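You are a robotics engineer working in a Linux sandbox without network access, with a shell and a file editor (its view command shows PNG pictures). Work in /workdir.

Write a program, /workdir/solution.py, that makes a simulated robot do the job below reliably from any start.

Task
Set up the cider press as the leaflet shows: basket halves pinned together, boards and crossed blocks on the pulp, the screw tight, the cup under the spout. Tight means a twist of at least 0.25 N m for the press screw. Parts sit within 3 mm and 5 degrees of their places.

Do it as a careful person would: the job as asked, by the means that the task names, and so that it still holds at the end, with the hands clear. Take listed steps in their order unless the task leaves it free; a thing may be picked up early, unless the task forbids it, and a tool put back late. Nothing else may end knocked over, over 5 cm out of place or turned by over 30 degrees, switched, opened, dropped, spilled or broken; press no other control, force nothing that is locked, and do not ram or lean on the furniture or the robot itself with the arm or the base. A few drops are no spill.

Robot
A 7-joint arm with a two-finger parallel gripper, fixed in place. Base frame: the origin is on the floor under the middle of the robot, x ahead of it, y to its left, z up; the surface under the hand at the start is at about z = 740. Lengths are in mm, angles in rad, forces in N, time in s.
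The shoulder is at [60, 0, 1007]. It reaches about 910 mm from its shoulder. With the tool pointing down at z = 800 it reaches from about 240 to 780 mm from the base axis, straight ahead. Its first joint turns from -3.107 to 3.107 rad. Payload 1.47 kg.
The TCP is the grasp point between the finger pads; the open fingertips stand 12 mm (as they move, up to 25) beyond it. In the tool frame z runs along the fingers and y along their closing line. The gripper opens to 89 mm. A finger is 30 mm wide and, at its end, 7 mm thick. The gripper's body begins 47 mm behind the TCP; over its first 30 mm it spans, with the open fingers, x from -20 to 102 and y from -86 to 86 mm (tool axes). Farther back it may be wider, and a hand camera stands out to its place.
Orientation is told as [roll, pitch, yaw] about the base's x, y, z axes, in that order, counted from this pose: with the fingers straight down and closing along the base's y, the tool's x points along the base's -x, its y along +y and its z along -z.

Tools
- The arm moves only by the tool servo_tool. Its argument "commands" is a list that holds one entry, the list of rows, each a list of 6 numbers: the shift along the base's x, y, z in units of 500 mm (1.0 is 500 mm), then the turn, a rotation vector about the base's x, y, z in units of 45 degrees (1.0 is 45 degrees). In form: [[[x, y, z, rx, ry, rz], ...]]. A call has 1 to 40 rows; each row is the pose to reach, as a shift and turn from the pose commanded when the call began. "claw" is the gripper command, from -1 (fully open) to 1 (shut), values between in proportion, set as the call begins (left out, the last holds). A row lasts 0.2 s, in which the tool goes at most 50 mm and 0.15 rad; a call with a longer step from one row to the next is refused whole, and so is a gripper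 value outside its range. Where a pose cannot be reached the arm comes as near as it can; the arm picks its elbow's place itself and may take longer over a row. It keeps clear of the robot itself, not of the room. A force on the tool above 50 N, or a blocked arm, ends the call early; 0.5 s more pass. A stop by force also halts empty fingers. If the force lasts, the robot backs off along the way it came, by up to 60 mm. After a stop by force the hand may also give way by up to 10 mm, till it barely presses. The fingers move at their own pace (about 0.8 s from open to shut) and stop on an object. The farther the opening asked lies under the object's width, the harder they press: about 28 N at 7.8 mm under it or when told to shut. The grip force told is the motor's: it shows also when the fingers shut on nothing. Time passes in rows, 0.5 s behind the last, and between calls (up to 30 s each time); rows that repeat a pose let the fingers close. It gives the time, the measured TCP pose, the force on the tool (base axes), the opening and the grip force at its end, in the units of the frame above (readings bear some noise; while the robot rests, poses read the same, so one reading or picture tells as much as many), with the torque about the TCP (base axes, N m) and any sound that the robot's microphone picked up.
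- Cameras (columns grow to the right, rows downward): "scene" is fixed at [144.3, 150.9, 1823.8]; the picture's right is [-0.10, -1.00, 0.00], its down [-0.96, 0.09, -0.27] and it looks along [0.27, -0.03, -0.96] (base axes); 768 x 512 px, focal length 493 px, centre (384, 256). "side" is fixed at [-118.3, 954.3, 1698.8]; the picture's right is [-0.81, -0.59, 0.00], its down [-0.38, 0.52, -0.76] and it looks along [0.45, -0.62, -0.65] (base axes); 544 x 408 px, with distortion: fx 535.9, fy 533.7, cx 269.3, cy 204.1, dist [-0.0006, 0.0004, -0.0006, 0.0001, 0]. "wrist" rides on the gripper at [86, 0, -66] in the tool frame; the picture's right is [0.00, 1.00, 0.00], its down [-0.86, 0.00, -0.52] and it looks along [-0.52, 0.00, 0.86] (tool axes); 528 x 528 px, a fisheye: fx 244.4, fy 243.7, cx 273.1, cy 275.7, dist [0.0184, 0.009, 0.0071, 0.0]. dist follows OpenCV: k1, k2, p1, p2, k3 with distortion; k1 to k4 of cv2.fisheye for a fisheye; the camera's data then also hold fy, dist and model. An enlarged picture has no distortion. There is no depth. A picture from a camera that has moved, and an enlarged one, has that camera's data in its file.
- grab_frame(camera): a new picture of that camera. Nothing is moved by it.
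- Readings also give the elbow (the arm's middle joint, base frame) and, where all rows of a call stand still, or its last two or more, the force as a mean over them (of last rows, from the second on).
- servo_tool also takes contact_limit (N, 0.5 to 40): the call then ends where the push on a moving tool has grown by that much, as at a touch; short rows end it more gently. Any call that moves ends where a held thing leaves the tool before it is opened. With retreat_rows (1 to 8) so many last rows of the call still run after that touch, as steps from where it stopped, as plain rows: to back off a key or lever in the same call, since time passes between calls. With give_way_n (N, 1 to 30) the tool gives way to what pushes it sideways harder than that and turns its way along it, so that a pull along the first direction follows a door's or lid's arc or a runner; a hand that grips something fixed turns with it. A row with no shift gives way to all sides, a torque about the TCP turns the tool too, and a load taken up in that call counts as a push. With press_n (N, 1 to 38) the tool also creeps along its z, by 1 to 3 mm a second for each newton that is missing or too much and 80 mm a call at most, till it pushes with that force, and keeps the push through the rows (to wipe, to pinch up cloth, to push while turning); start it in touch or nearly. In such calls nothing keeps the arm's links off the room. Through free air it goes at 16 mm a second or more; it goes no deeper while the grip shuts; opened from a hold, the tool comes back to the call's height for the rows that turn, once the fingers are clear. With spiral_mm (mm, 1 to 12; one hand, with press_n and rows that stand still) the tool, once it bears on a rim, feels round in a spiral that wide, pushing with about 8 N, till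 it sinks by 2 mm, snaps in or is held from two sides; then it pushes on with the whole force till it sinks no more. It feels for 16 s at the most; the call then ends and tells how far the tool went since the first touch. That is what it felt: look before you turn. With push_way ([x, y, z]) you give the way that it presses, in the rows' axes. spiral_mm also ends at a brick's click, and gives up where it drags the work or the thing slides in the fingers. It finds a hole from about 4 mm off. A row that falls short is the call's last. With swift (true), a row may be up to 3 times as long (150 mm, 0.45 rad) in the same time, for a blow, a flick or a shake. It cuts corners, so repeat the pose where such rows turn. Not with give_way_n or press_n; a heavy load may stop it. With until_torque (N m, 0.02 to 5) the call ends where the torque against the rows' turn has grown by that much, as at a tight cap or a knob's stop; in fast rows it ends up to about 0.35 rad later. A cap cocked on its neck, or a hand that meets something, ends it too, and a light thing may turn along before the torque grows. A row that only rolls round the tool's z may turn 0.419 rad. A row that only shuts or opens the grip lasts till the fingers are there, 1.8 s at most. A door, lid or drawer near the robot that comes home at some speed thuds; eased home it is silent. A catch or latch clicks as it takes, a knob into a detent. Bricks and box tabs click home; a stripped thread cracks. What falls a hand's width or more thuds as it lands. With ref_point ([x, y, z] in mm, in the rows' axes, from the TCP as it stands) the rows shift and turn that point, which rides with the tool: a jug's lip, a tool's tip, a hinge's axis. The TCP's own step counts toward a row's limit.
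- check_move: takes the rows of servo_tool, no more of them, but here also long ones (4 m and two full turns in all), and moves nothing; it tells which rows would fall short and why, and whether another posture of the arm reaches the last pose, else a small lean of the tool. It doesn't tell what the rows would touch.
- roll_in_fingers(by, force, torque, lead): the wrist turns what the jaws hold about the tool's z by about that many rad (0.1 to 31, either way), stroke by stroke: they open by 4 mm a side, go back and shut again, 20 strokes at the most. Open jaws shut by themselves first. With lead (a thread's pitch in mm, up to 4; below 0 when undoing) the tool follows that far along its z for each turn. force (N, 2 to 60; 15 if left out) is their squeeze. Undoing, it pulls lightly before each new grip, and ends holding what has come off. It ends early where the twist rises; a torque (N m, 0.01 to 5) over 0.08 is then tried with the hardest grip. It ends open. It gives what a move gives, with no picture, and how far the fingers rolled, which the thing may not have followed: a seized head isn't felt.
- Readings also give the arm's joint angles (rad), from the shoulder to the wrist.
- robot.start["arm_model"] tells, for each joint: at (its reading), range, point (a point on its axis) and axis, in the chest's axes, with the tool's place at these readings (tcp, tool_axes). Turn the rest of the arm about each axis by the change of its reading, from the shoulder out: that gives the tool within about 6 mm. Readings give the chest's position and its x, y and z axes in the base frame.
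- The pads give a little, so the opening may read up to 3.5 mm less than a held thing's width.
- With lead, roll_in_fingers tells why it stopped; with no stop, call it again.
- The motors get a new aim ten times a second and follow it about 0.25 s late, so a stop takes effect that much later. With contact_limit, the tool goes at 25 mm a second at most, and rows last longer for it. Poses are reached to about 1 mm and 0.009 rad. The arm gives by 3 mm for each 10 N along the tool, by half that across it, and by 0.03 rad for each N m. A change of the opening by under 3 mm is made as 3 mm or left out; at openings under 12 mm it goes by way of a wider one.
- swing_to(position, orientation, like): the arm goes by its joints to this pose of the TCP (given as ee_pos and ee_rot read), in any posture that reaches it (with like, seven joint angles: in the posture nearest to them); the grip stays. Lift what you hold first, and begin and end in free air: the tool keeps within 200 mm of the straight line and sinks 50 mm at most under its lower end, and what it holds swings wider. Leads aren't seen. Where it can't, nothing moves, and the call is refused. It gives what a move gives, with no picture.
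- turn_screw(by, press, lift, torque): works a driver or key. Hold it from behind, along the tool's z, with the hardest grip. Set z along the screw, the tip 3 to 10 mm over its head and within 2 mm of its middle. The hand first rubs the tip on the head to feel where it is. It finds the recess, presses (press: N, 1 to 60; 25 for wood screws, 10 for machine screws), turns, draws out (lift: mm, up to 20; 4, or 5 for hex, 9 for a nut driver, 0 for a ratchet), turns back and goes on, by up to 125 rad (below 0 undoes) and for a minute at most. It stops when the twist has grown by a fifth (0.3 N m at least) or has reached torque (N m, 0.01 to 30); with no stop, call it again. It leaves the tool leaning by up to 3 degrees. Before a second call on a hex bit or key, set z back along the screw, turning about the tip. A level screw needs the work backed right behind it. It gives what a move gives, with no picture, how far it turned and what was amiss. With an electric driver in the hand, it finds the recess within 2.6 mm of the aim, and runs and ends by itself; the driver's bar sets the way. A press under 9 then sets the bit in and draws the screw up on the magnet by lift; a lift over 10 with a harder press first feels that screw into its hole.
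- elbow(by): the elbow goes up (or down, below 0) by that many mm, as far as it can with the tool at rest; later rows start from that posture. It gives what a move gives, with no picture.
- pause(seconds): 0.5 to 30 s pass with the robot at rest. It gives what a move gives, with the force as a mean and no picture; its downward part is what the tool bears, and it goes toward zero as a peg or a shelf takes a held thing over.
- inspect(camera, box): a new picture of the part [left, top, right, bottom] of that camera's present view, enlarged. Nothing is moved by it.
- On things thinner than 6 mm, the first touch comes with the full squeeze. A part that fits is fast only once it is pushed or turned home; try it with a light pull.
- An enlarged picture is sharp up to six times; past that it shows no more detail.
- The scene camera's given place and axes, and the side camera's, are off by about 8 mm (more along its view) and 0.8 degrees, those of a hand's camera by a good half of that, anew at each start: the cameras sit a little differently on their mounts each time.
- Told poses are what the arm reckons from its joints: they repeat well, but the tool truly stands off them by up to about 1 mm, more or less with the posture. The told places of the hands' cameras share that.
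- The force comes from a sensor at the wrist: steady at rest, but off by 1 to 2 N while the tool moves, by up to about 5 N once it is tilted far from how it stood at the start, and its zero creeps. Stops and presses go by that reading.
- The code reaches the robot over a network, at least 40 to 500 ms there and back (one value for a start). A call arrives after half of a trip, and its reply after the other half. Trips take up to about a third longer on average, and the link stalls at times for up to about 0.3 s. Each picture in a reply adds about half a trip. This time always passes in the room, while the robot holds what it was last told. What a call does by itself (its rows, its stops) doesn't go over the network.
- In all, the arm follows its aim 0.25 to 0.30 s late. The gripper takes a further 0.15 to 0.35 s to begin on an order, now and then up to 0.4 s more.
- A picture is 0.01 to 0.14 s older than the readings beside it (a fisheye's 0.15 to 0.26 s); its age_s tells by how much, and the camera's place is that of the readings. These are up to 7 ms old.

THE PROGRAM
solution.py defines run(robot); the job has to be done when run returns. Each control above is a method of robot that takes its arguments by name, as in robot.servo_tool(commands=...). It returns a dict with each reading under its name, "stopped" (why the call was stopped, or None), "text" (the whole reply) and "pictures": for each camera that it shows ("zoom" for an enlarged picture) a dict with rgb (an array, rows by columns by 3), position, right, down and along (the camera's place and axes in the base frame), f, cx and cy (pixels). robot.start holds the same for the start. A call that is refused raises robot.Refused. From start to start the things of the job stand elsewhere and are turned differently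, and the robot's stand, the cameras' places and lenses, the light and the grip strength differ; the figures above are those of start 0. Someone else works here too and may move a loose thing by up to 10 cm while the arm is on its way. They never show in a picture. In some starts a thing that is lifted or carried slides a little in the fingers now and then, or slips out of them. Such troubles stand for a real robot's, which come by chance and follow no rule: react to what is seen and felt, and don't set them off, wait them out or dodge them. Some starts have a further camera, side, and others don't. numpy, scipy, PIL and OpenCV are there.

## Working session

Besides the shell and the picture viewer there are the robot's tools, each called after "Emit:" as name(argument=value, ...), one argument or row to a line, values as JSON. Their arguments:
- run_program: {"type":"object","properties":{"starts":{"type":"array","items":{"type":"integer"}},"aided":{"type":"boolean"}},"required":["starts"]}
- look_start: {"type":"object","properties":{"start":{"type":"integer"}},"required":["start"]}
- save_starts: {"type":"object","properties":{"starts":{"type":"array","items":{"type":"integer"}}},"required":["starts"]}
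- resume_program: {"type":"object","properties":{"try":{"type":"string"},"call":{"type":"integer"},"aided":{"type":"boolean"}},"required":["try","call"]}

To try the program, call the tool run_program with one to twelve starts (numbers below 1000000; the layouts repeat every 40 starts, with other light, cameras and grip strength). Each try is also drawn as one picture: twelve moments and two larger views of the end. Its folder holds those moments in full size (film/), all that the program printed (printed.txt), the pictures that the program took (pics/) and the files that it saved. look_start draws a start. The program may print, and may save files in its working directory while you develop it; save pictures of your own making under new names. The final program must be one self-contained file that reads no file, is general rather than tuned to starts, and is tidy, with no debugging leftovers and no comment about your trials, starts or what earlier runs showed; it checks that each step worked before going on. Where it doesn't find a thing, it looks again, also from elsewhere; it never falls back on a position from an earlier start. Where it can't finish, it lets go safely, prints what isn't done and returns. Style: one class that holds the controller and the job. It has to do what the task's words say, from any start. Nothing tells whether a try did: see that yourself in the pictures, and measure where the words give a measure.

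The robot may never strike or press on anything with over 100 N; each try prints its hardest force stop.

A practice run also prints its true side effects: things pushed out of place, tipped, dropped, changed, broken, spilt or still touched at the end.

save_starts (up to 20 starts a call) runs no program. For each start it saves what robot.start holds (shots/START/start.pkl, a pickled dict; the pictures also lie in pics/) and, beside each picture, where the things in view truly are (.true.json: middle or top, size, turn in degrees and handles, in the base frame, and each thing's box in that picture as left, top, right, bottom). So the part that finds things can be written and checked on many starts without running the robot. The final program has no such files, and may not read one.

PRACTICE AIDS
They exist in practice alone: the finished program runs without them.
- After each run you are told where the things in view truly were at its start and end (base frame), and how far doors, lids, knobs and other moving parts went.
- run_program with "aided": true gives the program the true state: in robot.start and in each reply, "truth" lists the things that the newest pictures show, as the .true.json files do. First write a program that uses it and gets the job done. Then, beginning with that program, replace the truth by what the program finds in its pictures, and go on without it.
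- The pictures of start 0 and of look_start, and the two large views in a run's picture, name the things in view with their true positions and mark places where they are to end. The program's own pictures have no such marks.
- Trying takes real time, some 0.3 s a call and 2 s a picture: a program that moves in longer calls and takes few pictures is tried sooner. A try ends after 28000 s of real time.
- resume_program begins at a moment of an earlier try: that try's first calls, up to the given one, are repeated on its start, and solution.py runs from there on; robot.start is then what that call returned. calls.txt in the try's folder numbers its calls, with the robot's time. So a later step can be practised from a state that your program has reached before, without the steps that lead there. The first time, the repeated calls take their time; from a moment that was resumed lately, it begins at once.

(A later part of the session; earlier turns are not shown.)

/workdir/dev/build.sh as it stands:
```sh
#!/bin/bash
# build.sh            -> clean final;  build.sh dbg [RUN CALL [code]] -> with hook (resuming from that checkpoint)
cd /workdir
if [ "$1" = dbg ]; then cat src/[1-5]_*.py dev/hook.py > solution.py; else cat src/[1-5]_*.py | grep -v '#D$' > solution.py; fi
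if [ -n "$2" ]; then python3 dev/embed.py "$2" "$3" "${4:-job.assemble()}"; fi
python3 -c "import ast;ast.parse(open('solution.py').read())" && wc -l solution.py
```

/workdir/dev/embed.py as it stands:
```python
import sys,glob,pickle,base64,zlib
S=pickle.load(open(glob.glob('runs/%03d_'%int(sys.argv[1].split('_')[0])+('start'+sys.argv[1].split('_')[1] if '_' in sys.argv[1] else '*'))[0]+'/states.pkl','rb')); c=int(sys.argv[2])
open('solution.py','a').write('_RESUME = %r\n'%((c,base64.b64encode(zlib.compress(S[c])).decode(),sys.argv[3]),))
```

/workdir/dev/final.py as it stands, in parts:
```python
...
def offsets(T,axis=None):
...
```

Emit:
run_program(
  starts=[200,201,202,203,204,205,206,207,208,209,210,211],
  aided=false,
)

```text
start 200: the program ran to its end; ended at 1137 s after 468 calls; force stops 0; side effects: none; picture: runs/039_start200/film.png
truly, at the start (base frame, mm): press stand middle [441.0, 106.0, 824.0], turned -90.0 degrees; basket half middle [553.0, 370.0, 795.0], turned -90.0 degrees; pressing board middle [441.0, 405.0, 753.0], turned -133.0 degrees; basket half middle [679.0, -233.0, 795.0], turned -64.0 degrees; pressing board middle [516.0, -227.0, 753.0], turned 152.0 degrees; pressing block middle [259.0, 143.0, 750.0], turned -165.0 degrees; pressing block middle [305.0, 283.0, 750.0], turned -133.0 degrees; pressing block middle [321.0, 364.0, 750.0], turned -67.0 degrees; pressing block middle [274.0, 458.0, 750.0], turned -12.0 degrees; thrust disc middle [436.0, -90.0, 749.0], turned -27.0 degrees; locking pin middle [296.0, -62.0, 782.0], turned -86.0 degrees; locking pin middle [300.0, -117.0, 782.0], turned -86.0 degrees; juice cup middle [403.0, 288.0, 766.0], turned -169.0 degrees; press screw middle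 [315.0, -277.0, 758.0], turned 84.0 degrees; leaflet middle [715.0, 287.0, 873.0], turned -93.0 degrees
truly, at the end (base frame, mm): press stand middle [441.0, 106.0, 824.0], turned -90.0 degrees; basket half middle [433.0, 107.0, 879.0], turned 89.0 degrees; pressing board middle [503.0, 105.0, 912.0], turned -90.0 degrees; basket half middle [509.0, 104.0, 879.0], turned -91.0 degrees; pressing board middle [440.0, 106.0, 912.0], turned 89.0 degrees; pressing block middle [496.0, 105.0, 955.0], turned 180.0 degrees; pressing block middle [445.0, 106.0, 955.0], turned 180.0 degrees; pressing block middle [472.0, 132.0, 935.0], turned -90.0 degrees; pressing block middle [471.0, 80.0, 935.0], turned -91.0 degrees; thrust disc middle [471.0, 106.0, 974.0], turned 66.0 degrees; locking pin middle [470.0, 23.0, 924.0], turned -93.0 degrees; locking pin middle [472.0, 188.0, 924.0], turned -90.0 degrees; juice cup middle [335.0, 107.0, 782.0], turned -78.0 degrees; press screw middle [471.0, 106.0, 950.0], turned -86.0 degrees; pin rack middle [301.0, -127.0, 760.0], turned -86.0 degrees; leaflet middle [715.0, 287.0, 873.0], turned -93.0 degrees
The cider press is set up.

start 201: the program ran to its end; ended at 914 s after 409 calls; force stops 0; side effects: none; picture: runs/039_start201/film.png
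truly, at the start (base frame, mm): press stand middle [398.0, 430.0, 824.0], turned -48.0 degrees; basket half middle [278.0, 686.0, 795.0], turned -56.0 degrees; pressing board middle [145.0, 587.0, 753.0], turned -50.0 degrees; basket half middle [712.0, 426.0, 795.0], turned -164.0 degrees; pressing board middle [690.0, 171.0, 753.0], turned -162.0 degrees; pressing block middle [216.0, 321.0, 750.0], turned 99.0 degrees; pressing block middle [153.0, 392.0, 750.0], turned -156.0 degrees; pressing block middle [80.0, 501.0, 750.0], turned -77.0 degrees; pressing block middle [104.0, 718.0, 750.0], turned -40.0 degrees; thrust disc middle [567.0, 255.0, 749.0], turned 48.0 degrees; locking pin middle [427.0, 146.0, 782.0], turned -54.0 degrees; locking pin middle [460.0, 102.0, 782.0], turned -54.0 degrees; juice cup middle [215.0, 496.0, 766.0], turned 41.0 degrees; press screw middle [501.0, 45.0, 801.0], turned -54.0 degrees; pin rack middle [466.0, 94.0, 760.0], turned -54.0 degrees
truly, at the end (base frame, mm): press stand middle [398.0, 430.0, 824.0], turned -48.0 degrees; basket half middle [449.0, 475.0, 879.0], turned -48.0 degrees; pressing board middle [397.0, 429.0, 912.0], turned 132.0 degrees; basket half middle [393.0, 425.0, 879.0], turned 131.0 degrees; pressing board middle [444.0, 470.0, 912.0], turned -48.0 degrees; pressing block middle [440.0, 467.0, 955.0], turned 42.0 degrees; pressing block middle [437.0, 430.0, 935.0], turned 132.0 degrees; pressing block middle [403.0, 468.0, 935.0], turned 132.0 degrees; pressing block middle [400.0, 433.0, 955.0], turned -138.0 degrees; thrust disc middle [420.0, 450.0, 974.0], turned -152.0 degrees; locking pin middle [475.0, 388.0, 924.0], turned -48.0 degrees; locking pin middle [366.0, 511.0, 924.0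], turned 131.0 degrees; juice cup middle [320.0, 361.0, 782.0], turned 54.0 degrees; press screw middle [420.0, 450.0, 950.0], turned 53.0 degrees; leaflet middle [487.0, 716.0, 873.0], turned -46.0 degrees
The cider press is set up.

start 202: the program ran to its end; ended at 1110 s after 482 calls; force stops 0; side effects: none; picture: runs/039_start202/film.png
truly, at the start (base frame, mm): press stand middle [548.0, 18.0, 824.0], turned -91.0 degrees; basket half middle [611.0, 282.0, 795.0], turned -92.0 degrees; pressing board middle [504.0, 349.0, 753.0], turned -96.0 degrees; basket half middle [659.0, -274.0, 795.0], turned 25.0 degrees; pressing board middle [483.0, -327.0, 753.0], turned -69.0 degrees; pressing block middle [509.0, 207.0, 750.0], turned 69.0 degrees; pressing block middle [416.0, 202.0, 750.0], turned -153.0 degrees; pressing block middle [372.0, 290.0, 750.0], turned -92.0 degrees; pressing block middle [348.0, 365.0, 750.0], turned 135.0 degrees; thrust disc middle [472.0, -198.0, 749.0], turned -94.0 degrees; locking pin middle [360.0, -148.0, 782.0], turned -96.0 degrees; locking pin middle [354.0, -203.0, 782.0], turned -96.0 degrees; juice cup middle [298.0, 114.0, 766.0], turned 176.0 degrees; press screw middle [319.0, -20.0, 758.0], turned -112.0 degrees
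truly, at the end (base frame, mm): press stand middle [548.0, 18.0, 824.0], turned -91.0 degrees; basket half middle [541.0, 18.0, 879.0], turned 89.0 degrees; pressing board middle [610.0, 17.0, 912.0], turned -91.0 degrees; basket half middle [616.0, 16.0, 879.0], turned -92.0 degrees; pressing board middle [547.0, 18.0, 912.0], turned 89.0 degrees; pressing block middle [578.0, -8.0, 935.0], turned 89.0 degrees; pressing block middle [605.0, 17.0, 955.0], turned 179.0 degrees; pressing block middle [553.0, 18.0, 955.0], turned -1.0 degrees; pressing block middle [580.0, 44.0, 935.0], turned 89.0 degrees; thrust disc middle [578.0, 18.0, 974.0], turned -65.0 degrees; locking pin middle [576.0, -66.0, 924.0], turned -92.0 degrees; locking pin middle [580.0, 100.0, 924.0], turned -88.0 degrees; juice cup middle [443.0, 20.0, 782.0], turned -35.0 degrees; press screw middle [578.0, 18.0, 950.0], turned 93.0 degrees; leaflet middle [819.0, 180.0, 873.0], turned -87.0 degrees; pin rack middle [352.0, -212.0, 760.0], turned -96.0 degrees
The cider press is set up.

start 203: the program ran to its end; ended at 867 s after 390 calls; force stops 0; side effects: none; picture: runs/039_start203/film.png
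truly, at the start (base frame, mm): press stand middle [308.0, 516.0, 824.0], turned -46.0 degrees; basket half middle [243.0, 766.0, 795.0], turned -44.0 degrees; pressing board middle [15.0, 679.0, 753.0], turned 139.0 degrees; basket half middle [588.0, 451.0, 795.0], turned -94.0 degrees; pressing board middle [506.0, 238.0, 753.0], turned -25.0 degrees; pressing block middle [19.0, 507.0, 750.0], turned -124.0 degrees; pressing block middle [132.0, 423.0, 750.0], turned -160.0 degrees; pressing block middle [-39.0, 610.0, 750.0], turned 0.0 degrees; pressing block middle [125.0, 715.0, 750.0], turned 49.0 degrees; thrust disc middle [404.0, 345.0, 749.0], turned -48.0 degrees; locking pin middle [369.0, 232.0, 782.0], turned -47.0 degrees; locking pin middle [407.0, 192.0, 782.0], turned -47.0 degrees; juice cup middle [118.0, 599.0, 766.0], turned -102.0 degrees; press screw middle [455.0, 141.0, 801.0], turned -47.0 degrees; short green log middle [-109.0, 718.0, 750.0], turned 45.0 degrees; short plain log middle [-145.0, 753.0, 750.0], turned 45.0 degrees
truly, at the end (base frame, mm): press stand middle [308.0, 516.0, 824.0], turned -46.0 degrees; basket half middle [356.0, 564.0, 879.0], turned -45.0 degrees; pressing board middle [308.0, 516.0, 912.0], turned 134.0 degrees; basket half middle [303.0, 511.0, 879.0], turned 134.0 degrees; pressing board middle [354.0, 560.0, 912.0], turned -46.0 degrees; pressing block middle [349.0, 518.0, 935.0], turned 134.0 degrees; pressing block middle [349.0, 554.0, 955.0], turned 44.0 degrees; pressing block middle [313.0, 556.0, 935.0], turned -46.0 degrees; pressing block middle [311.0, 519.0, 955.0], turned 44.0 degrees; thrust disc middle [330.0, 537.0, 974.0], turned -121.0 degrees; locking pin middle [387.0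, 478.0, 924.0], turned -45.0 degrees; locking pin middle [272.0, 597.0, 924.0], turned 134.0 degrees; juice cup middle [232.0, 442.0, 782.0], turned 2.0 degrees; press screw middle [330.0, 537.0, 950.0], turned 137.0 degrees
The cider press is set up.

start 204: the program ran to its end; ended at 1138 s after 444 calls; force stops 0; side effects: none; picture: runs/039_start204/film.png
truly, at the start (base frame, mm): press stand middle [486.0, 107.0, 824.0], turned -101.0 degrees; basket half middle [565.0, 378.0, 795.0], turned -86.0 degrees; pressing board middle [327.0, 359.0, 753.0], turned -1.0 degrees; basket half middle [766.0, -43.0, 795.0], turned -47.0 degrees; pressing board middle [436.0, -278.0, 753.0], turned 38.0 degrees; pressing block middle [275.0, 69.0, 750.0], turned 35.0 degrees; pressing block middle [264.0, 255.0, 750.0], turned -52.0 degrees; pressing block middle [350.0, 473.0, 750.0], turned 66.0 degrees; pressing block middle [472.0, 442.0, 750.0], turned -147.0 degrees; thrust disc middle [427.0, -100.0, 749.0], turned -95.0 degrees; locking pin middle [288.0, -74.0, 782.0], turned -87.0 degrees; locking pin middle [291.0, -129.0, 782.0], turned -87.0 degrees; juice cup middle [454.0, 320.0, 766.0], turned -116.0 degrees; press screw middle [295.0, -199.0, 801.0], turned -87.0 degrees; pin rack middle [292.0, -139.0, 760.0], turned -87.0 degrees
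truly, at the end (base frame, mm): press stand middle [486.0, 106.0, 824.0], turned -101.0 degrees; basket half middle [477.0, 109.0, 879.0], turned 78.0 degrees; pressing board middle [484.0, 107.0, 912.0], turned 78.0 degrees; basket half middle [552.0, 93.0, 879.0], turned -102.0 degrees; pressing board middle [547.0, 94.0, 912.0], turned -102.0 degrees; pressing block middle [491.0, 105.0, 955.0], turned 168.0 degrees; pressing block middle [541.0, 95.0, 955.0], turned 169.0 degrees; pressing block middle [521.0, 126.0, 935.0], turned -101.0 degrees; pressing block middle [510.0, 75.0, 935.0], turned -101.0 degrees; thrust disc middle [516.0, 100.0, 974.0], turned -47.0 degrees; locking pin middle [498.0, 19.0, 924.0], turned -100.0 degrees; locking pin middle [531.0, 182.0, 924.0], turned -101.0 degrees; juice cup middle [383.0, 128.0, 782.0], turned 82.0 degrees; press screw middle [515.0, 100.0, 950.0], turned -111.0 degrees; pin rack middle [292.0, -139.0, 760.0], turned -87.0 degrees
The cider press is set up.

start 205: the program ran to its end; ended at 864 s after 418 calls; force stops 0; side effects: none; picture: runs/039_start205/film.png
truly, at the start (base frame, mm): press stand middle [546.0, 37.0, 824.0], turned -89.0 degrees; basket half middle [614.0, 286.0, 795.0], turned -111.0 degrees; pressing board middle [474.0, 395.0, 753.0], turned -91.0 degrees; basket half middle [671.0, -250.0, 795.0], turned 54.0 degrees; pressing board middle [498.0, -276.0, 753.0], turned -172.0 degrees; pressing block middle [477.0, 178.0, 750.0], turned 90.0 degrees; pressing block middle [338.0, 7.0, 750.0], turned 167.0 degrees; pressing block middle [321.0, 318.0, 750.0], turned -55.0 degrees; pressing block middle [402.0, 367.0, 750.0], turned -176.0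 degrees; thrust disc middle [496.0, -155.0, 749.0], turned -84.0 degrees; locking pin middle [365.0, -127.0, 782.0], turned -91.0 degrees; locking pin middle [364.0, -182.0, 782.0], turned -91.0 degrees; juice cup middle [428.0, 250.0, 766.0], turned -178.0 degrees; press screw middle [363.0, -252.0, 801.0], turned -91.0 degrees; short green log middle [380.0, 485.0, 750.0], turned 0.0 degrees; short plain log middle [380.0, 535.0, 750.0], turned 0.0 degrees
truly, at the end (base frame, mm): press stand middle [547.0, 37.0, 824.0], turned -89.0 degrees; basket half middle [540.0, 38.0, 879.0], turned 91.0 degrees; pressing board middle [547.0, 37.0, 912.0], turned 91.0 degrees; basket half middle [615.0, 39.0, 879.0], turned -88.0 degrees; pressing board middle [608.0, 38.0, 912.0], turned -89.0 degrees; pressing block middle [552.0, 38.0, 955.0], turned -179.0 degrees; pressing block middle [604.0, 38.0, 955.0], turned -179.0 degrees; pressing block middle [578.0, 64.0, 935.0], turned -89.0 degrees; pressing block middle [579.0, 12.0, 935.0], turned 91.0 degrees; thrust disc middle [577.0, 38.0, 974.0], turned 156.0 degrees; locking pin middle [579.0, -44.0, 924.0], turned -87.0 degrees; locking pin middle [576.0, 121.0, 924.0], turned -90.0 degrees; juice cup middle [442.0, 35.0, 782.0], turned 35.0 degrees; press screw middle [577.0, 37.0, 950.0], turned -18.0 degrees; leaflet middle [816.0, 178.0, 873.0], turned -90.0 degrees; pin rack middle [364.0, -192.0, 760.0], turned -91.0 degrees
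The cider press is set up.

start 206: the program ran to its end; ended at 1000 s after 444 calls; force stops 0; side effects: none; picture: runs/039_start206/film.png
truly, at the start (base frame, mm): press stand middle [558.0, 41.0, 824.0], turned -88.0 degrees; basket half middle [690.0, 307.0, 795.0], turned 112.0 degrees; pressing board middle [519.0, 334.0, 753.0], turned -78.0 degrees; basket half middle [693.0, -209.0, 795.0], turned 129.0 degrees; pressing board middle [541.0, -299.0, 753.0], turned -76.0 degrees; pressing block middle [540.0, 228.0, 750.0], turned 99.0 degrees; pressing block middle [403.0, 266.0, 750.0], turned -129.0 degrees; pressing block middle [357.0, 357.0, 750.0], turned 38.0 degrees; pressing block middle [407.0, 442.0, 750.0], turned 93.0 degrees; thrust disc middle [525.0, -140.0, 749.0], turned -90.0 degrees; locking pin middle [402.0, -154.0, 782.0], turned -89.0 degrees; locking pin middle [403.0, -209.0, 782.0], turned -89.0 degrees; juice cup middle [365.0, 28.0, 766.0], turned -86.0 degrees; press screw middle [398.0, -348.0, 758.0], turned 62.0 degrees; short green log middle [430.0, 485.0, 750.0], turned 0.0 degrees; short plain log middle [430.0, 535.0, 750.0], turned 0.0 degrees
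truly, at the end (base frame, mm): press stand middle [558.0, 41.0, 824.0], turned -88.0 degrees; basket half middle [550.0, 40.0, 879.0], turned 91.0 degrees; pressing board middle [557.0, 40.0, 912.0], turned 92.0 degrees; basket half middle [626.0, 42.0, 879.0], turned -89.0 degrees; pressing board middle [620.0, 42.0, 912.0], turned -88.0 degrees; pressing block middle [562.0, 41.0, 955.0], turned -178.0 degrees; pressing block middle [614.0, 42.0, 955.0], turned -178.0 degrees; pressing block middle [589.0, 15.0, 935.0], turned 92.0 degrees; pressing block middle [588.0, 67.0, 935.0], turned 92.0 degrees; thrust disc middle [587.0, 40.0, 974.0], turned 31.0 degrees; locking pin middle [589.0, -41.0, 924.0], turned -88.0 degrees; locking pin middle [585.0, 124.0, 924.0], turned -89.0 degrees; juice cup middle [453.0, 39.0, 782.0], turned -25.0 degrees; press screw middle [588.0, 42.0, 950.0], turned 91.0 degrees; pin rack middle [403.0, -219.0, 760.0], turned -89.0 degrees
The cider press is set up.

start 207: the program ran to its end; ended at 1276 s after 504 calls; force stops 0; side effects: none; picture: runs/039_start207/film.png
truly, at the start (base frame, mm): press stand middle [647.0, 56.0, 824.0], turned -88.0 degrees; basket half middle [743.0, 288.0, 795.0], turned 74.0 degrees; pressing board middle [607.0, 368.0, 753.0], turned -90.0 degrees; basket half middle [857.0, -223.0, 795.0], turned 99.0 degrees; pressing board middle [628.0, -327.0, 753.0], turned -178.0 degrees; pressing block middle [482.0, 239.0, 750.0], turned 47.0 degrees; pressing block middle [455.0, -44.0, 750.0], turned 8.0 degrees; pressing block middle [504.0, 305.0, 750.0], turned 87.0 degrees; pressing block middle [509.0, 414.0, 750.0], turned -13.0 degrees; thrust disc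 middle [540.0, -218.0, 749.0], turned 90.0 degrees; locking pin middle [431.0, -146.0, 782.0], turned -87.0 degrees; locking pin middle [434.0, -201.0, 782.0], turned -87.0 degrees; juice cup middle [611.0, 252.0, 766.0], turned -93.0 degrees; press screw middle [705.0, -94.0, 765.0], turned 124.0 degrees
truly, at the end (base frame, mm): press stand middle [646.0, 56.0, 824.0], turned -88.0 degrees; basket half middle [714.0, 58.0, 879.0], turned -89.0 degrees; pressing board middle [645.0, 56.0, 912.0], turned 91.0 degrees; basket half middle [639.0, 56.0, 879.0], turned 91.0 degrees; pressing board middle [708.0, 58.0, 912.0], turned -88.0 degrees; pressing block middle [677.0, 31.0, 935.0], turned 92.0 degrees; pressing block middle [649.0, 56.0, 955.0], turned -178.0 degrees; pressing block middle [703.0, 58.0, 955.0], turned -178.0 degrees; pressing block middle [675.0, 83.0, 935.0], turned -89.0 degrees; thrust disc middle [676.0, 57.0, 974.0], turned -153.0 degrees; locking pin middle [675.0, 140.0, 924.0], turned -89.0 degrees; locking pin middle [679.0, -26.0, 924.0], turned -88.0 degrees; juice cup middle [541.0, 52.0, 782.0], turned 31.0 degrees; press screw middle [676.0, 57.0, 950.0], turned 82.0 degrees; leaflet middle [934.0, 234.0, 873.0], turned -90.0 degrees
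The cider press is set up.

start 208: the program ran to its end; ended at 1019 s after 412 calls; force stops 0; side effects: none; picture: runs/039_start208/film.png
truly, at the start (base frame, mm): press stand middle [373.0, 436.0, 824.0], turned -40.0 degrees; basket half middle [268.0, 737.0, 795.0], turned 134.0 degrees; pressing board middle [133.0, 692.0, 753.0], turned -51.0 degrees; basket half middle [746.0, 376.0, 795.0], turned -4.0 degrees; pressing board middle [643.0, 206.0, 753.0], turned 125.0 degrees; pressing block middle [213.0, 507.0, 750.0], turned -37.0 degrees; pressing block middle [135.0, 538.0, 750.0], turned 128.0 degrees; pressing block middle [96.0, 562.0, 750.0], turned -45.0 degrees; pressing block middle [8.0, 578.0, 750.0], turned 52.0 degrees; thrust disc middle [514.0, 281.0, 749.0], turned -36.0 degrees; locking pin middle [411.0, 238.0, 782.0], turned -51.0 degrees; locking pin middle [446.0, 195.0, 782.0], turned -51.0 degrees; juice cup middle [271.0, 600.0, 766.0], turned -134.0 degrees; press screw middle [584.0, 98.0, 758.0], turned 5.0 degrees
truly, at the end (base frame, mm): press stand middle [373.0, 436.0, 824.0], turned -40.0 degrees; basket half middle [368.0, 431.0, 879.0], turned 140.0 degrees; pressing board middle [373.0, 435.0, 912.0], turned 140.0 degrees; basket half middle [417.0, 489.0, 879.0], turned -40.0 degrees; pressing board middle [413.0, 482.0, 912.0], turned -40.0 degrees; pressing block middle [409.0, 479.0, 955.0], turned -131.0 degrees; pressing block middle [373.0, 476.0, 935.0], turned 140.0 degrees; pressing block middle [375.0, 439.0, 955.0], turned 50.0 degrees; pressing block middle [413.0, 443.0, 935.0], turned -41.0 degrees; thrust disc middle [392.0, 459.0, 974.0], turned -171.0 degrees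; locking pin middle [456.0, 406.0, 924.0], turned -40.0 degrees; locking pin middle [329.0, 514.0, 924.0], turned -41.0 degrees; juice cup middle [306.0, 355.0, 782.0], turned 9.0 degrees; press screw middle [392.0, 459.0, 950.0], turned -91.0 degrees; pin rack middle [453.0, 187.0, 760.0], turned -51.0 degrees
The cider press is set up.

start 209: the program ran to its end; ended at 1112 s after 453 calls; force stops 0; side effects: none; picture: runs/039_start209/film.png
truly, at the start (base frame, mm): press stand middle [407.0, 477.0, 824.0], turned -45.0 degrees; basket half middle [262.0, 790.0, 795.0], turned -17.0 degrees; pressing board middle [147.0, 710.0, 753.0], turned 120.0 degrees; basket half middle [681.0, 409.0, 795.0], turned -45.0 degrees; pressing board middle [688.0, 221.0, 753.0], turned -117.0 degrees; pressing block middle [295.0, 315.0, 750.0], turned 22.0 degrees; pressing block middle [42.0, 579.0, 750.0], turned 165.0 degrees; pressing block middle [194.0, 557.0, 750.0], turned -57.0 degrees; pressing block middle [147.0, 444.0, 750.0], turned 34.0 degrees; thrust disc middle [550.0, 348.0, 749.0], turned 144.0 degrees; locking pin middle [472.0, 194.0, 782.0], turned -51.0 degrees; locking pin middle [507.0, 151.0, 782.0], turned -51.0 degrees; juice cup middle [282.0, 593.0, 766.0], turned 46.0 degrees; press screw middle [551.0, 97.0, 801.0], turned -51.0 degrees; pin rack middle [513.0, 144.0, 760.0], turned -51.0 degrees
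truly, at the end (base frame, mm): press stand middle [407.0, 477.0, 824.0], turned -45.0 degrees; basket half middle [402.0, 472.0, 879.0], turned 135.0 degrees; pressing board middle [406.0, 476.0, 912.0], turned 135.0 degrees; basket half middle [454.0, 525.0, 879.0], turned -45.0 degrees; pressing board middle [450.0, 520.0, 912.0], turned -45.0 degrees; pressing block middle [445.0, 517.0, 955.0], turned 45.0 degrees; pressing block middle [410.0, 517.0, 935.0], turned 135.0 degrees; pressing block middle [447.0, 481.0, 935.0], turned -44.0 degrees; pressing block middle [410.0, 480.0, 955.0], turned -135.0 degrees; thrust disc middle [428.0, 498.0, 974.0], turned 159.0 degrees; locking pin middle [370.0, 557.0, 924.0], turned -44.0 degrees; locking pin middle [486.0, 440.0, 924.0], turned 135.0 degrees; juice cup middle [333.0, 403.0, 782.0], turned -177.0 degrees; press screw middle [428.0, 498.0, 950.0], turned 77.0 degrees
The cider press is set up.

start 210: the program ran to its end; ended at 869 s after 409 calls; force stops 0; side effects: none; picture: runs/039_start210/film.png
truly, at the start (base frame, mm): press stand middle [381.0, 523.0, 824.0], turned -43.0 degrees; basket half middle [277.0, 740.0, 795.0], turned -56.0 degrees; pressing board middle [203.0, 631.0, 753.0], turned -43.0 degrees; basket half middle [645.0, 470.0, 795.0], turned -134.0 degrees; pressing board middle [622.0, 268.0, 753.0], turned -61.0 degrees; pressing block middle [82.0, 771.0, 750.0], turned 17.0 degrees; pressing block middle [151.0, 525.0, 750.0], turned -70.0 degrees; pressing block middle [52.0, 561.0, 750.0], turned -46.0 degrees; pressing block middle [26.0, 613.0, 750.0], turned -70.0 degrees; thrust disc middle [490.0, 332.0, 749.0], turned -22.0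 degrees; locking pin middle [374.0, 261.0, 782.0], turned -44.0 degrees; locking pin middle [413.0, 223.0, 782.0], turned -44.0 degrees; juice cup middle [180.0, 439.0, 766.0], turned -175.0 degrees; press screw middle [556.0, 156.0, 758.0], turned 76.0 degrees
truly, at the end (base frame, mm): press stand middle [381.0, 523.0, 824.0], turned -43.0 degrees; basket half middle [428.0, 572.0, 879.0], turned -43.0 degrees; pressing board middle [380.0, 523.0, 912.0], turned 136.0 degrees; basket half middle [376.0, 517.0, 879.0], turned 137.0 degrees; pressing board middle [422.0, 566.0, 912.0], turned -43.0 degrees; pressing block middle [419.0, 563.0, 955.0], turned 47.0 degrees; pressing block middle [383.0, 525.0, 955.0], turned -133.0 degrees; pressing block middle [421.0, 527.0, 935.0], turned -43.0 degrees; pressing block middle [383.0, 562.0, 935.0], turned 137.0 degrees; thrust disc middle [401.0, 545.0, 974.0], turned -65.0 degrees; locking pin middle [462.0, 488.0, 924.0], turned -43.0 degrees; locking pin middle [342.0, 601.0, 924.0], turned -42.0 degrees; juice cup middle [310.0, 447.0, 782.0], turned 83.0 degrees; press screw middle [402.0, 544.0, 950.0], turned -100.0 degrees; pin rack middle [420.0, 216.0, 760.0], turned -44.0 degrees
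The cider press is set up.

start 211: the program ran to its end; ended at 1634 s after 620 calls; force stops 0; side effects: none; picture: runs/039_start211/film.png
truly, at the start (base frame, mm): press stand middle [486.0, 71.0, 824.0], turned -90.0 degrees; basket half middle [595.0, 318.0, 795.0], turned -78.0 degrees; pressing board middle [429.0, 378.0, 753.0], turned -93.0 degrees; basket half middle [656.0, -265.0, 795.0], turned 7.0 degrees; pressing board middle [639.0, -137.0, 753.0], turned -158.0 degrees; pressing block middle [479.0, 259.0, 750.0], turned -174.0 degrees; pressing block middle [293.0, 137.0, 750.0], turned -33.0 degrees; pressing block middle [297.0, 269.0, 750.0], turned -78.0 degrees; pressing block middle [351.0, 382.0, 750.0], turned 159.0 degrees; thrust disc middle [429.0, -312.0, 749.0], turned 163.0 degrees; locking pin middle [320.0, -102.0, 782.0], turned -97.0 degrees; locking pin middle [313.0, -156.0, 782.0], turned -97.0 degrees; juice cup middle [390.0, 254.0, 766.0], turned -107.0 degrees; press screw middle [305.0, -343.0, 758.0], turned 139.0 degrees; pin rack middle [312.0, -166.0, 760.0], turned -97.0 degrees
truly, at the end (base frame, mm): press stand middle [486.0, 70.0, 824.0], turned -90.0 degrees; basket half middle [478.0, 71.0, 879.0], turned 90.0 degrees; pressing board middle [547.0, 71.0, 912.0], turned -90.0 degrees; basket half middle [554.0, 71.0, 879.0], turned -90.0 degrees; pressing board middle [484.0, 70.0, 912.0], turned 90.0 degrees; pressing block middle [489.0, 70.0, 955.0], turned 180.0 degrees; pressing block middle [542.0, 72.0, 955.0], turned 0.0 degrees; pressing block middle [516.0, 97.0, 935.0], turned -90.0 degrees; pressing block middle [516.0, 45.0, 935.0], turned 90.0 degrees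; thrust disc middle [515.0, 71.0, 974.0], turned 134.0 degrees; locking pin middle [516.0, 154.0, 924.0], turned -89.0 degrees; locking pin middle [516.0, -12.0, 924.0], turned -88.0 degrees; juice cup middle [381.0, 71.0, 782.0], turned 13.0 degrees; press screw middle [516.0, 71.0, 950.0], turned -132.0 degrees; leaflet middle [768.0, 197.0, 873.0], turned -90.0 degrees; pin rack middle [312.0, -166.0, 760.0], turned -97.0 degrees
The cider press is set up.
```

```bash
cd /workdir; ls runs/039_start200; tail -2 runs/039_start200/calls.txt | cut -c1-200
for d in runs/039_*; do echo -n "$(basename $d | cut -c10-): "; grep "SETBACK\|HARD\|Traceback\|drawn" $d/dbg.txt | sed 's/SETBACK //; s/the //g; s/  */ /g' | cut -c1-70 | tr '\n' ';'; echo " pins $(grep -c 'grip pin' $d/dbg.txt) nudges $(grep -c NUDGE $d/dbg.txt) | $(grep ' roll ' $d/dbg.txt | tail -1 | cut -c1-75)"; done
```

```text
calls.txt
dbg.txt
film
film.png
lookouts.pkl
pics
printed.txt
solution.py
states.pkl
views.pkl
467 1135.6 s grab_frame
468 1136.2 s inspect
200: 187 board is not where it was ; pins 2 nudges 0 | 434    roll the twist at the wrist rose to the torque asked for 6.72 [470.8
201:  pins 2 nudges 0 | 376    roll the twist at the wrist rose to the torque asked for 7.02 [420.2
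202: 164 board is not where it was ;210 board has slipped out ;305 block has slipped out ; pins 2 nudges 0 | 446    roll the twist at the wrist rose to the torque asked for 7.49 [578.5
203:  pins 2 nudges 0 | 355    roll the twist at the wrist rose to the torque asked for 6.74 [329.7
204: 227 block is not where it was ; pins 2 nudges 0 | 408    roll the twist at the wrist rose to the torque asked for 7.17 [514.6
205:  pins 3 nudges 0 | 384    roll the twist at the wrist rose to the torque asked for 7.21 [577.1
206:  pins 3 nudges 0 | 412    roll the twist at the wrist rose to the torque asked for 7.03 [587.8
207: 351 disc has slipped out ;421 screw is not where it was ; pins 2 nudges 1 | 471    roll the twist at the wrist rose to the torque asked for 6.75 [676.3
208:  pins 2 nudges 0 | 375    roll the twist at the wrist rose to the torque asked for 7.17 [391.9
209:  pins 2 nudges 0 | 416    roll the twist at the wrist rose to the torque asked for 6.75 [427.9
210:  pins 2 nudges 0 | 375    roll the twist at the wrist rose to the torque asked for 6.54 [401.5
211: 107 basket half has slipped out ;342 board has slipped out ;534 screw is not where it was ; pins 2 nudges 0 | 586    roll the twist at the wrist rose to the torque asked for 7.19 [515.8
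```

```bash
cd /workdir; cat > dev/check.py <<'E'
# check.py FILE: end positions as told after a run (start: kind x y z yaw; ...) against the places
import sys; sys.path.insert(0,'/workdir/dev'); from final import *
N=dict(S='press stand',H='basket half',B='pressing board',K='pressing block',D='thrust disc',P='locking pin',C='juice cup',W='press screw')
for line in open(sys.argv[1]):
    if ':' not in line: continue
    s,rest=line.split(':'); T=[]
    for item in rest.split(';'):
        k,*v=item.split(); v=list(map(float,v)); T.append(dict(name=N[k],centre=np.array(v[:3]),yaw=v[3],tilt=0))
    o=offsets(T); d=[norm(x[1]*[1,1,x[0]!='screw']) for x in o]; y=[abs(x[2]) for x in o]
    print(s,len(T),'worst %.1f mm (%s), %.0f deg (%s); screw z %.0f'%(max(d),o[int(np.argmax(d))][0],max(y),o[int(np.argmax(y))][0],[t['centre'][2] for t in T if t['name']=='press screw'][0]))
E
cat > dev/end39.txt <<'E'
200: S 441 106 824 -90; H 433 107 879 89; B 503 105 912 -90; H 509 104 879 -91; B 440 106 912 89; K 496 105 955 180; K 445 106 955 180; K 472 132 935 -90; K 471 80 935 -91; D 471 106 974 66; P 470 23 924 -93; P 472 188 924 -90; C 335 107 782 -78; W 471 106 950 -86
201: S 398 430 824 -48; H 449 475 879 -48; B 397 429 912 132; H 393 425 879 131; B 444 470 912 -48; K 440 467 955 42; K 437 430 935 132; K 403 468 935 132; K 400 433 955 -138; D 420 450 974 -152; P 475 388 924 -48; P 366 511 924 131; C 320 361 782 54; W 420 450 950 53
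202: S 548 18 824 -91; H 541 18 879 89; B 610 17 912 -91; H 616 16 879 -92; B 547 18 912 89; K 578 -8 935 89; K 605 17 955 179; K 553 18 955 -1; K 580 44 935 89; D 578 18 974 -65; P 576 -66 924 -92; P 580 100 924 -88; C 443 20 782 -35; W 578 18 950 93
203: S 308 516 824 -46; H 356 564 879 -45; B 308 516 912 134; H 303 511 879 134; B 354 560 912 -46; K 349 518 935 134; K 349 554 955 44; K 313 556 935 -46; K 311 519 955 44; D 330 537 974 -121; P 387 478 924 -45; P 272 597 924 134; C 232 442 782 2; W 330 537 950 137
204: S 486 106 824 -101; H 477 109 879 78; B 484 107 912 78; H 552 93 879 -102; B 547 94 912 -102; K 491 105 955 168; K 541 95 955 169; K 521 126 935 -101; K 510 75 935 -101; D 516 100 974 -47; P 498 19 924 -100; P 531 182 924 -101; C 383 128 782 82; W 515 100 950 -111
205: S 547 37 824 -89; H 540 38 879 91; B 547 37 912 91; H 615 39 879 -88; B 608 38 912 -89; K 552 38 955 -179; K 604 38 955 -179; K 578 64 935 -89; K 579 12 935 91; D 577 38 974 156; P 579 -44 924 -87; P 576 121 924 -90; C 442 35 782 35; W 577 37 950 -18
206: S 558 41 824 -88; H 550 40 879 91; B 557 40 912 92; H 626 42 879 -89; B 620 42 912 -88; K 562 41 955 -178; K 614 42 955 -178; K 589 15 935 92; K 588 67 935 92; D 587 40 974 31; P 589 -41 924 -88; P 585 124 924 -89; C 453 39 782 -25; W 588 42 950 91
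207: S 646 56 824 -88; H 714 58 879 -89; B 645 56 912 91; H 639 56 879 91; B 708 58 912 -88; K 677 31 935 92; K 649 56 955 -178; K 703 58 955 -178; K 675 83 935 -89; D 676 57 974 -153; P 675 140 924 -89; P 679 -26 924 -88; C 541 52 782 31; W 676 57 950 82
208: S 373 436 824 -40; H 368 431 879 140; B 373 435 912 140; H 417 489 879 -40; B 413 482 912 -40; K 409 479 955 -131; K 373 476 935 140; K 375 439 955 50; K 413 443 935 -41; D 392 459 974 -171; P 456 406 924 -40; P 329 514 924 -41; C 306 355 782 9; W 392 459 950 -91
209: S 407 477 824 -45; H 402 472 879 135; B 406 476 912 135; H 454 525 879 -45; B 450 520 912 -45; K 445 517 955 45; K 410 517 935 135; K 447 481 935 -44; K 410 480 955 -135; D 428 498 974 159; P 370 557 924 -44; P 486 440 924 135; C 333 403 782 -177; W 428 498 950 77
210: S 381 523 824 -43; H 428 572 879 -43; B 380 523 912 136; H 376 517 879 137; B 422 566 912 -43; K 419 563 955 47; K 383 525 955 -133; K 421 527 935 -43; K 383 562 935 137; D 401 545 974 -65; P 462 488 924 -43; P 342 601 924 -42; C 310 447 782 83; W 402 544 950 -100
211: S 486 70 824 -90; H 478 71 879 90; B 547 71 912 -90; H 554 71 879 -90; B 484 70 912 90; K 489 70 955 180; K 542 72 955 0; K 516 97 935 -90; K 516 45 935 90; D 515 71 974 134; P 516 154 924 -89; P 516 -12 924 -88; C 381 71 782 13; W 516 71 950 -132
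E
OMP_NUM_THREADS=1 python3 dev/check.py dev/end39.txt
```

```text
200 14 worst 2.1 mm (basket half), 3 deg (pin); screw z 950
201 14 worst 1.5 mm (basket half), 1 deg (basket half); screw z 950
202 14 worst 1.6 mm (block), 3 deg (pin); screw z 950
203 14 worst 2.7 mm (board), 1 deg (basket half); screw z 950
204 14 worst 2.0 mm (cup), 1 deg (basket half); screw z 950
205 14 worst 1.9 mm (basket half), 2 deg (pin); screw z 950
206 14 worst 2.3 mm (disc), 1 deg (basket half); screw z 950
207 14 worst 1.9 mm (pin), 1 deg (basket half); screw z 950
208 14 worst 1.7 mm (pin), 1 deg (pin); screw z 950
209 14 worst 1.6 mm (block), 1 deg (pin); screw z 950
210 14 worst 1.7 mm (board), 1 deg (pin); screw z 950
211 14 worst 2.0 mm (block), 2 deg (pin); screw z 950
```

View /workdir/runs/039_start211/film.png

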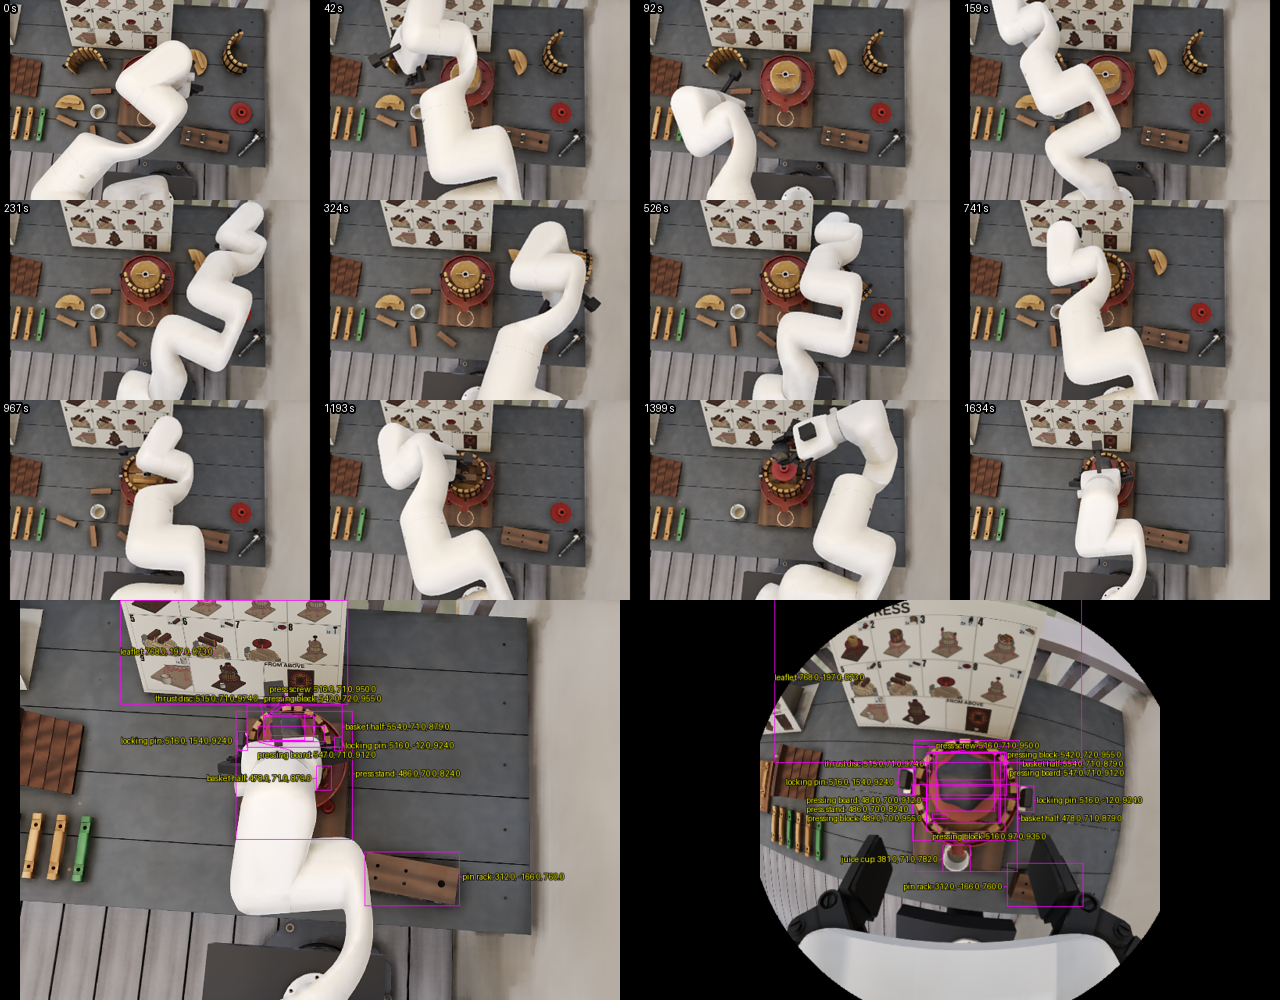

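```bash
cd /workdir; dev/build.sh; python3 /tmp/u.py; grep -c "#D\|dbg\|pickle" solution.py; grep -n "^class \|^def run\|^import\|^from" solution.py; md5sum solution.py; cp solution.py dev/final_v1.py; ls runs | grep -o "start[0-9]*" | sed 's/start//' | sort -nu | awk '$1>=200' | tr '\n' ' '
```

```text
2115 solution.py
once: ['__init__']
attrs never read: set()
best_put {'path'}
[]
0
6:from collections import Counter
7:from contextlib import suppress
8:from functools import lru_cache
9:from itertools import combinations, permutations, product
10:from types import SimpleNamespace as Record
12:import cv2
13:import numpy as np
14:from numpy import pi, radians
15:from numpy.linalg import inv, norm
16:from scipy.ndimage import maximum_filter, maximum_filter1d
17:from scipy.spatial import ConvexHull
18:from scipy.spatial.transform import Rotation
19:from scipy.stats import qmc
891:class CiderPress:
2114:def run(robot):
7347af06863eb146ffbf7945f52b8e68  solution.py
200 201 202 203 204 205 206 207 208 209 210 211 212 
```

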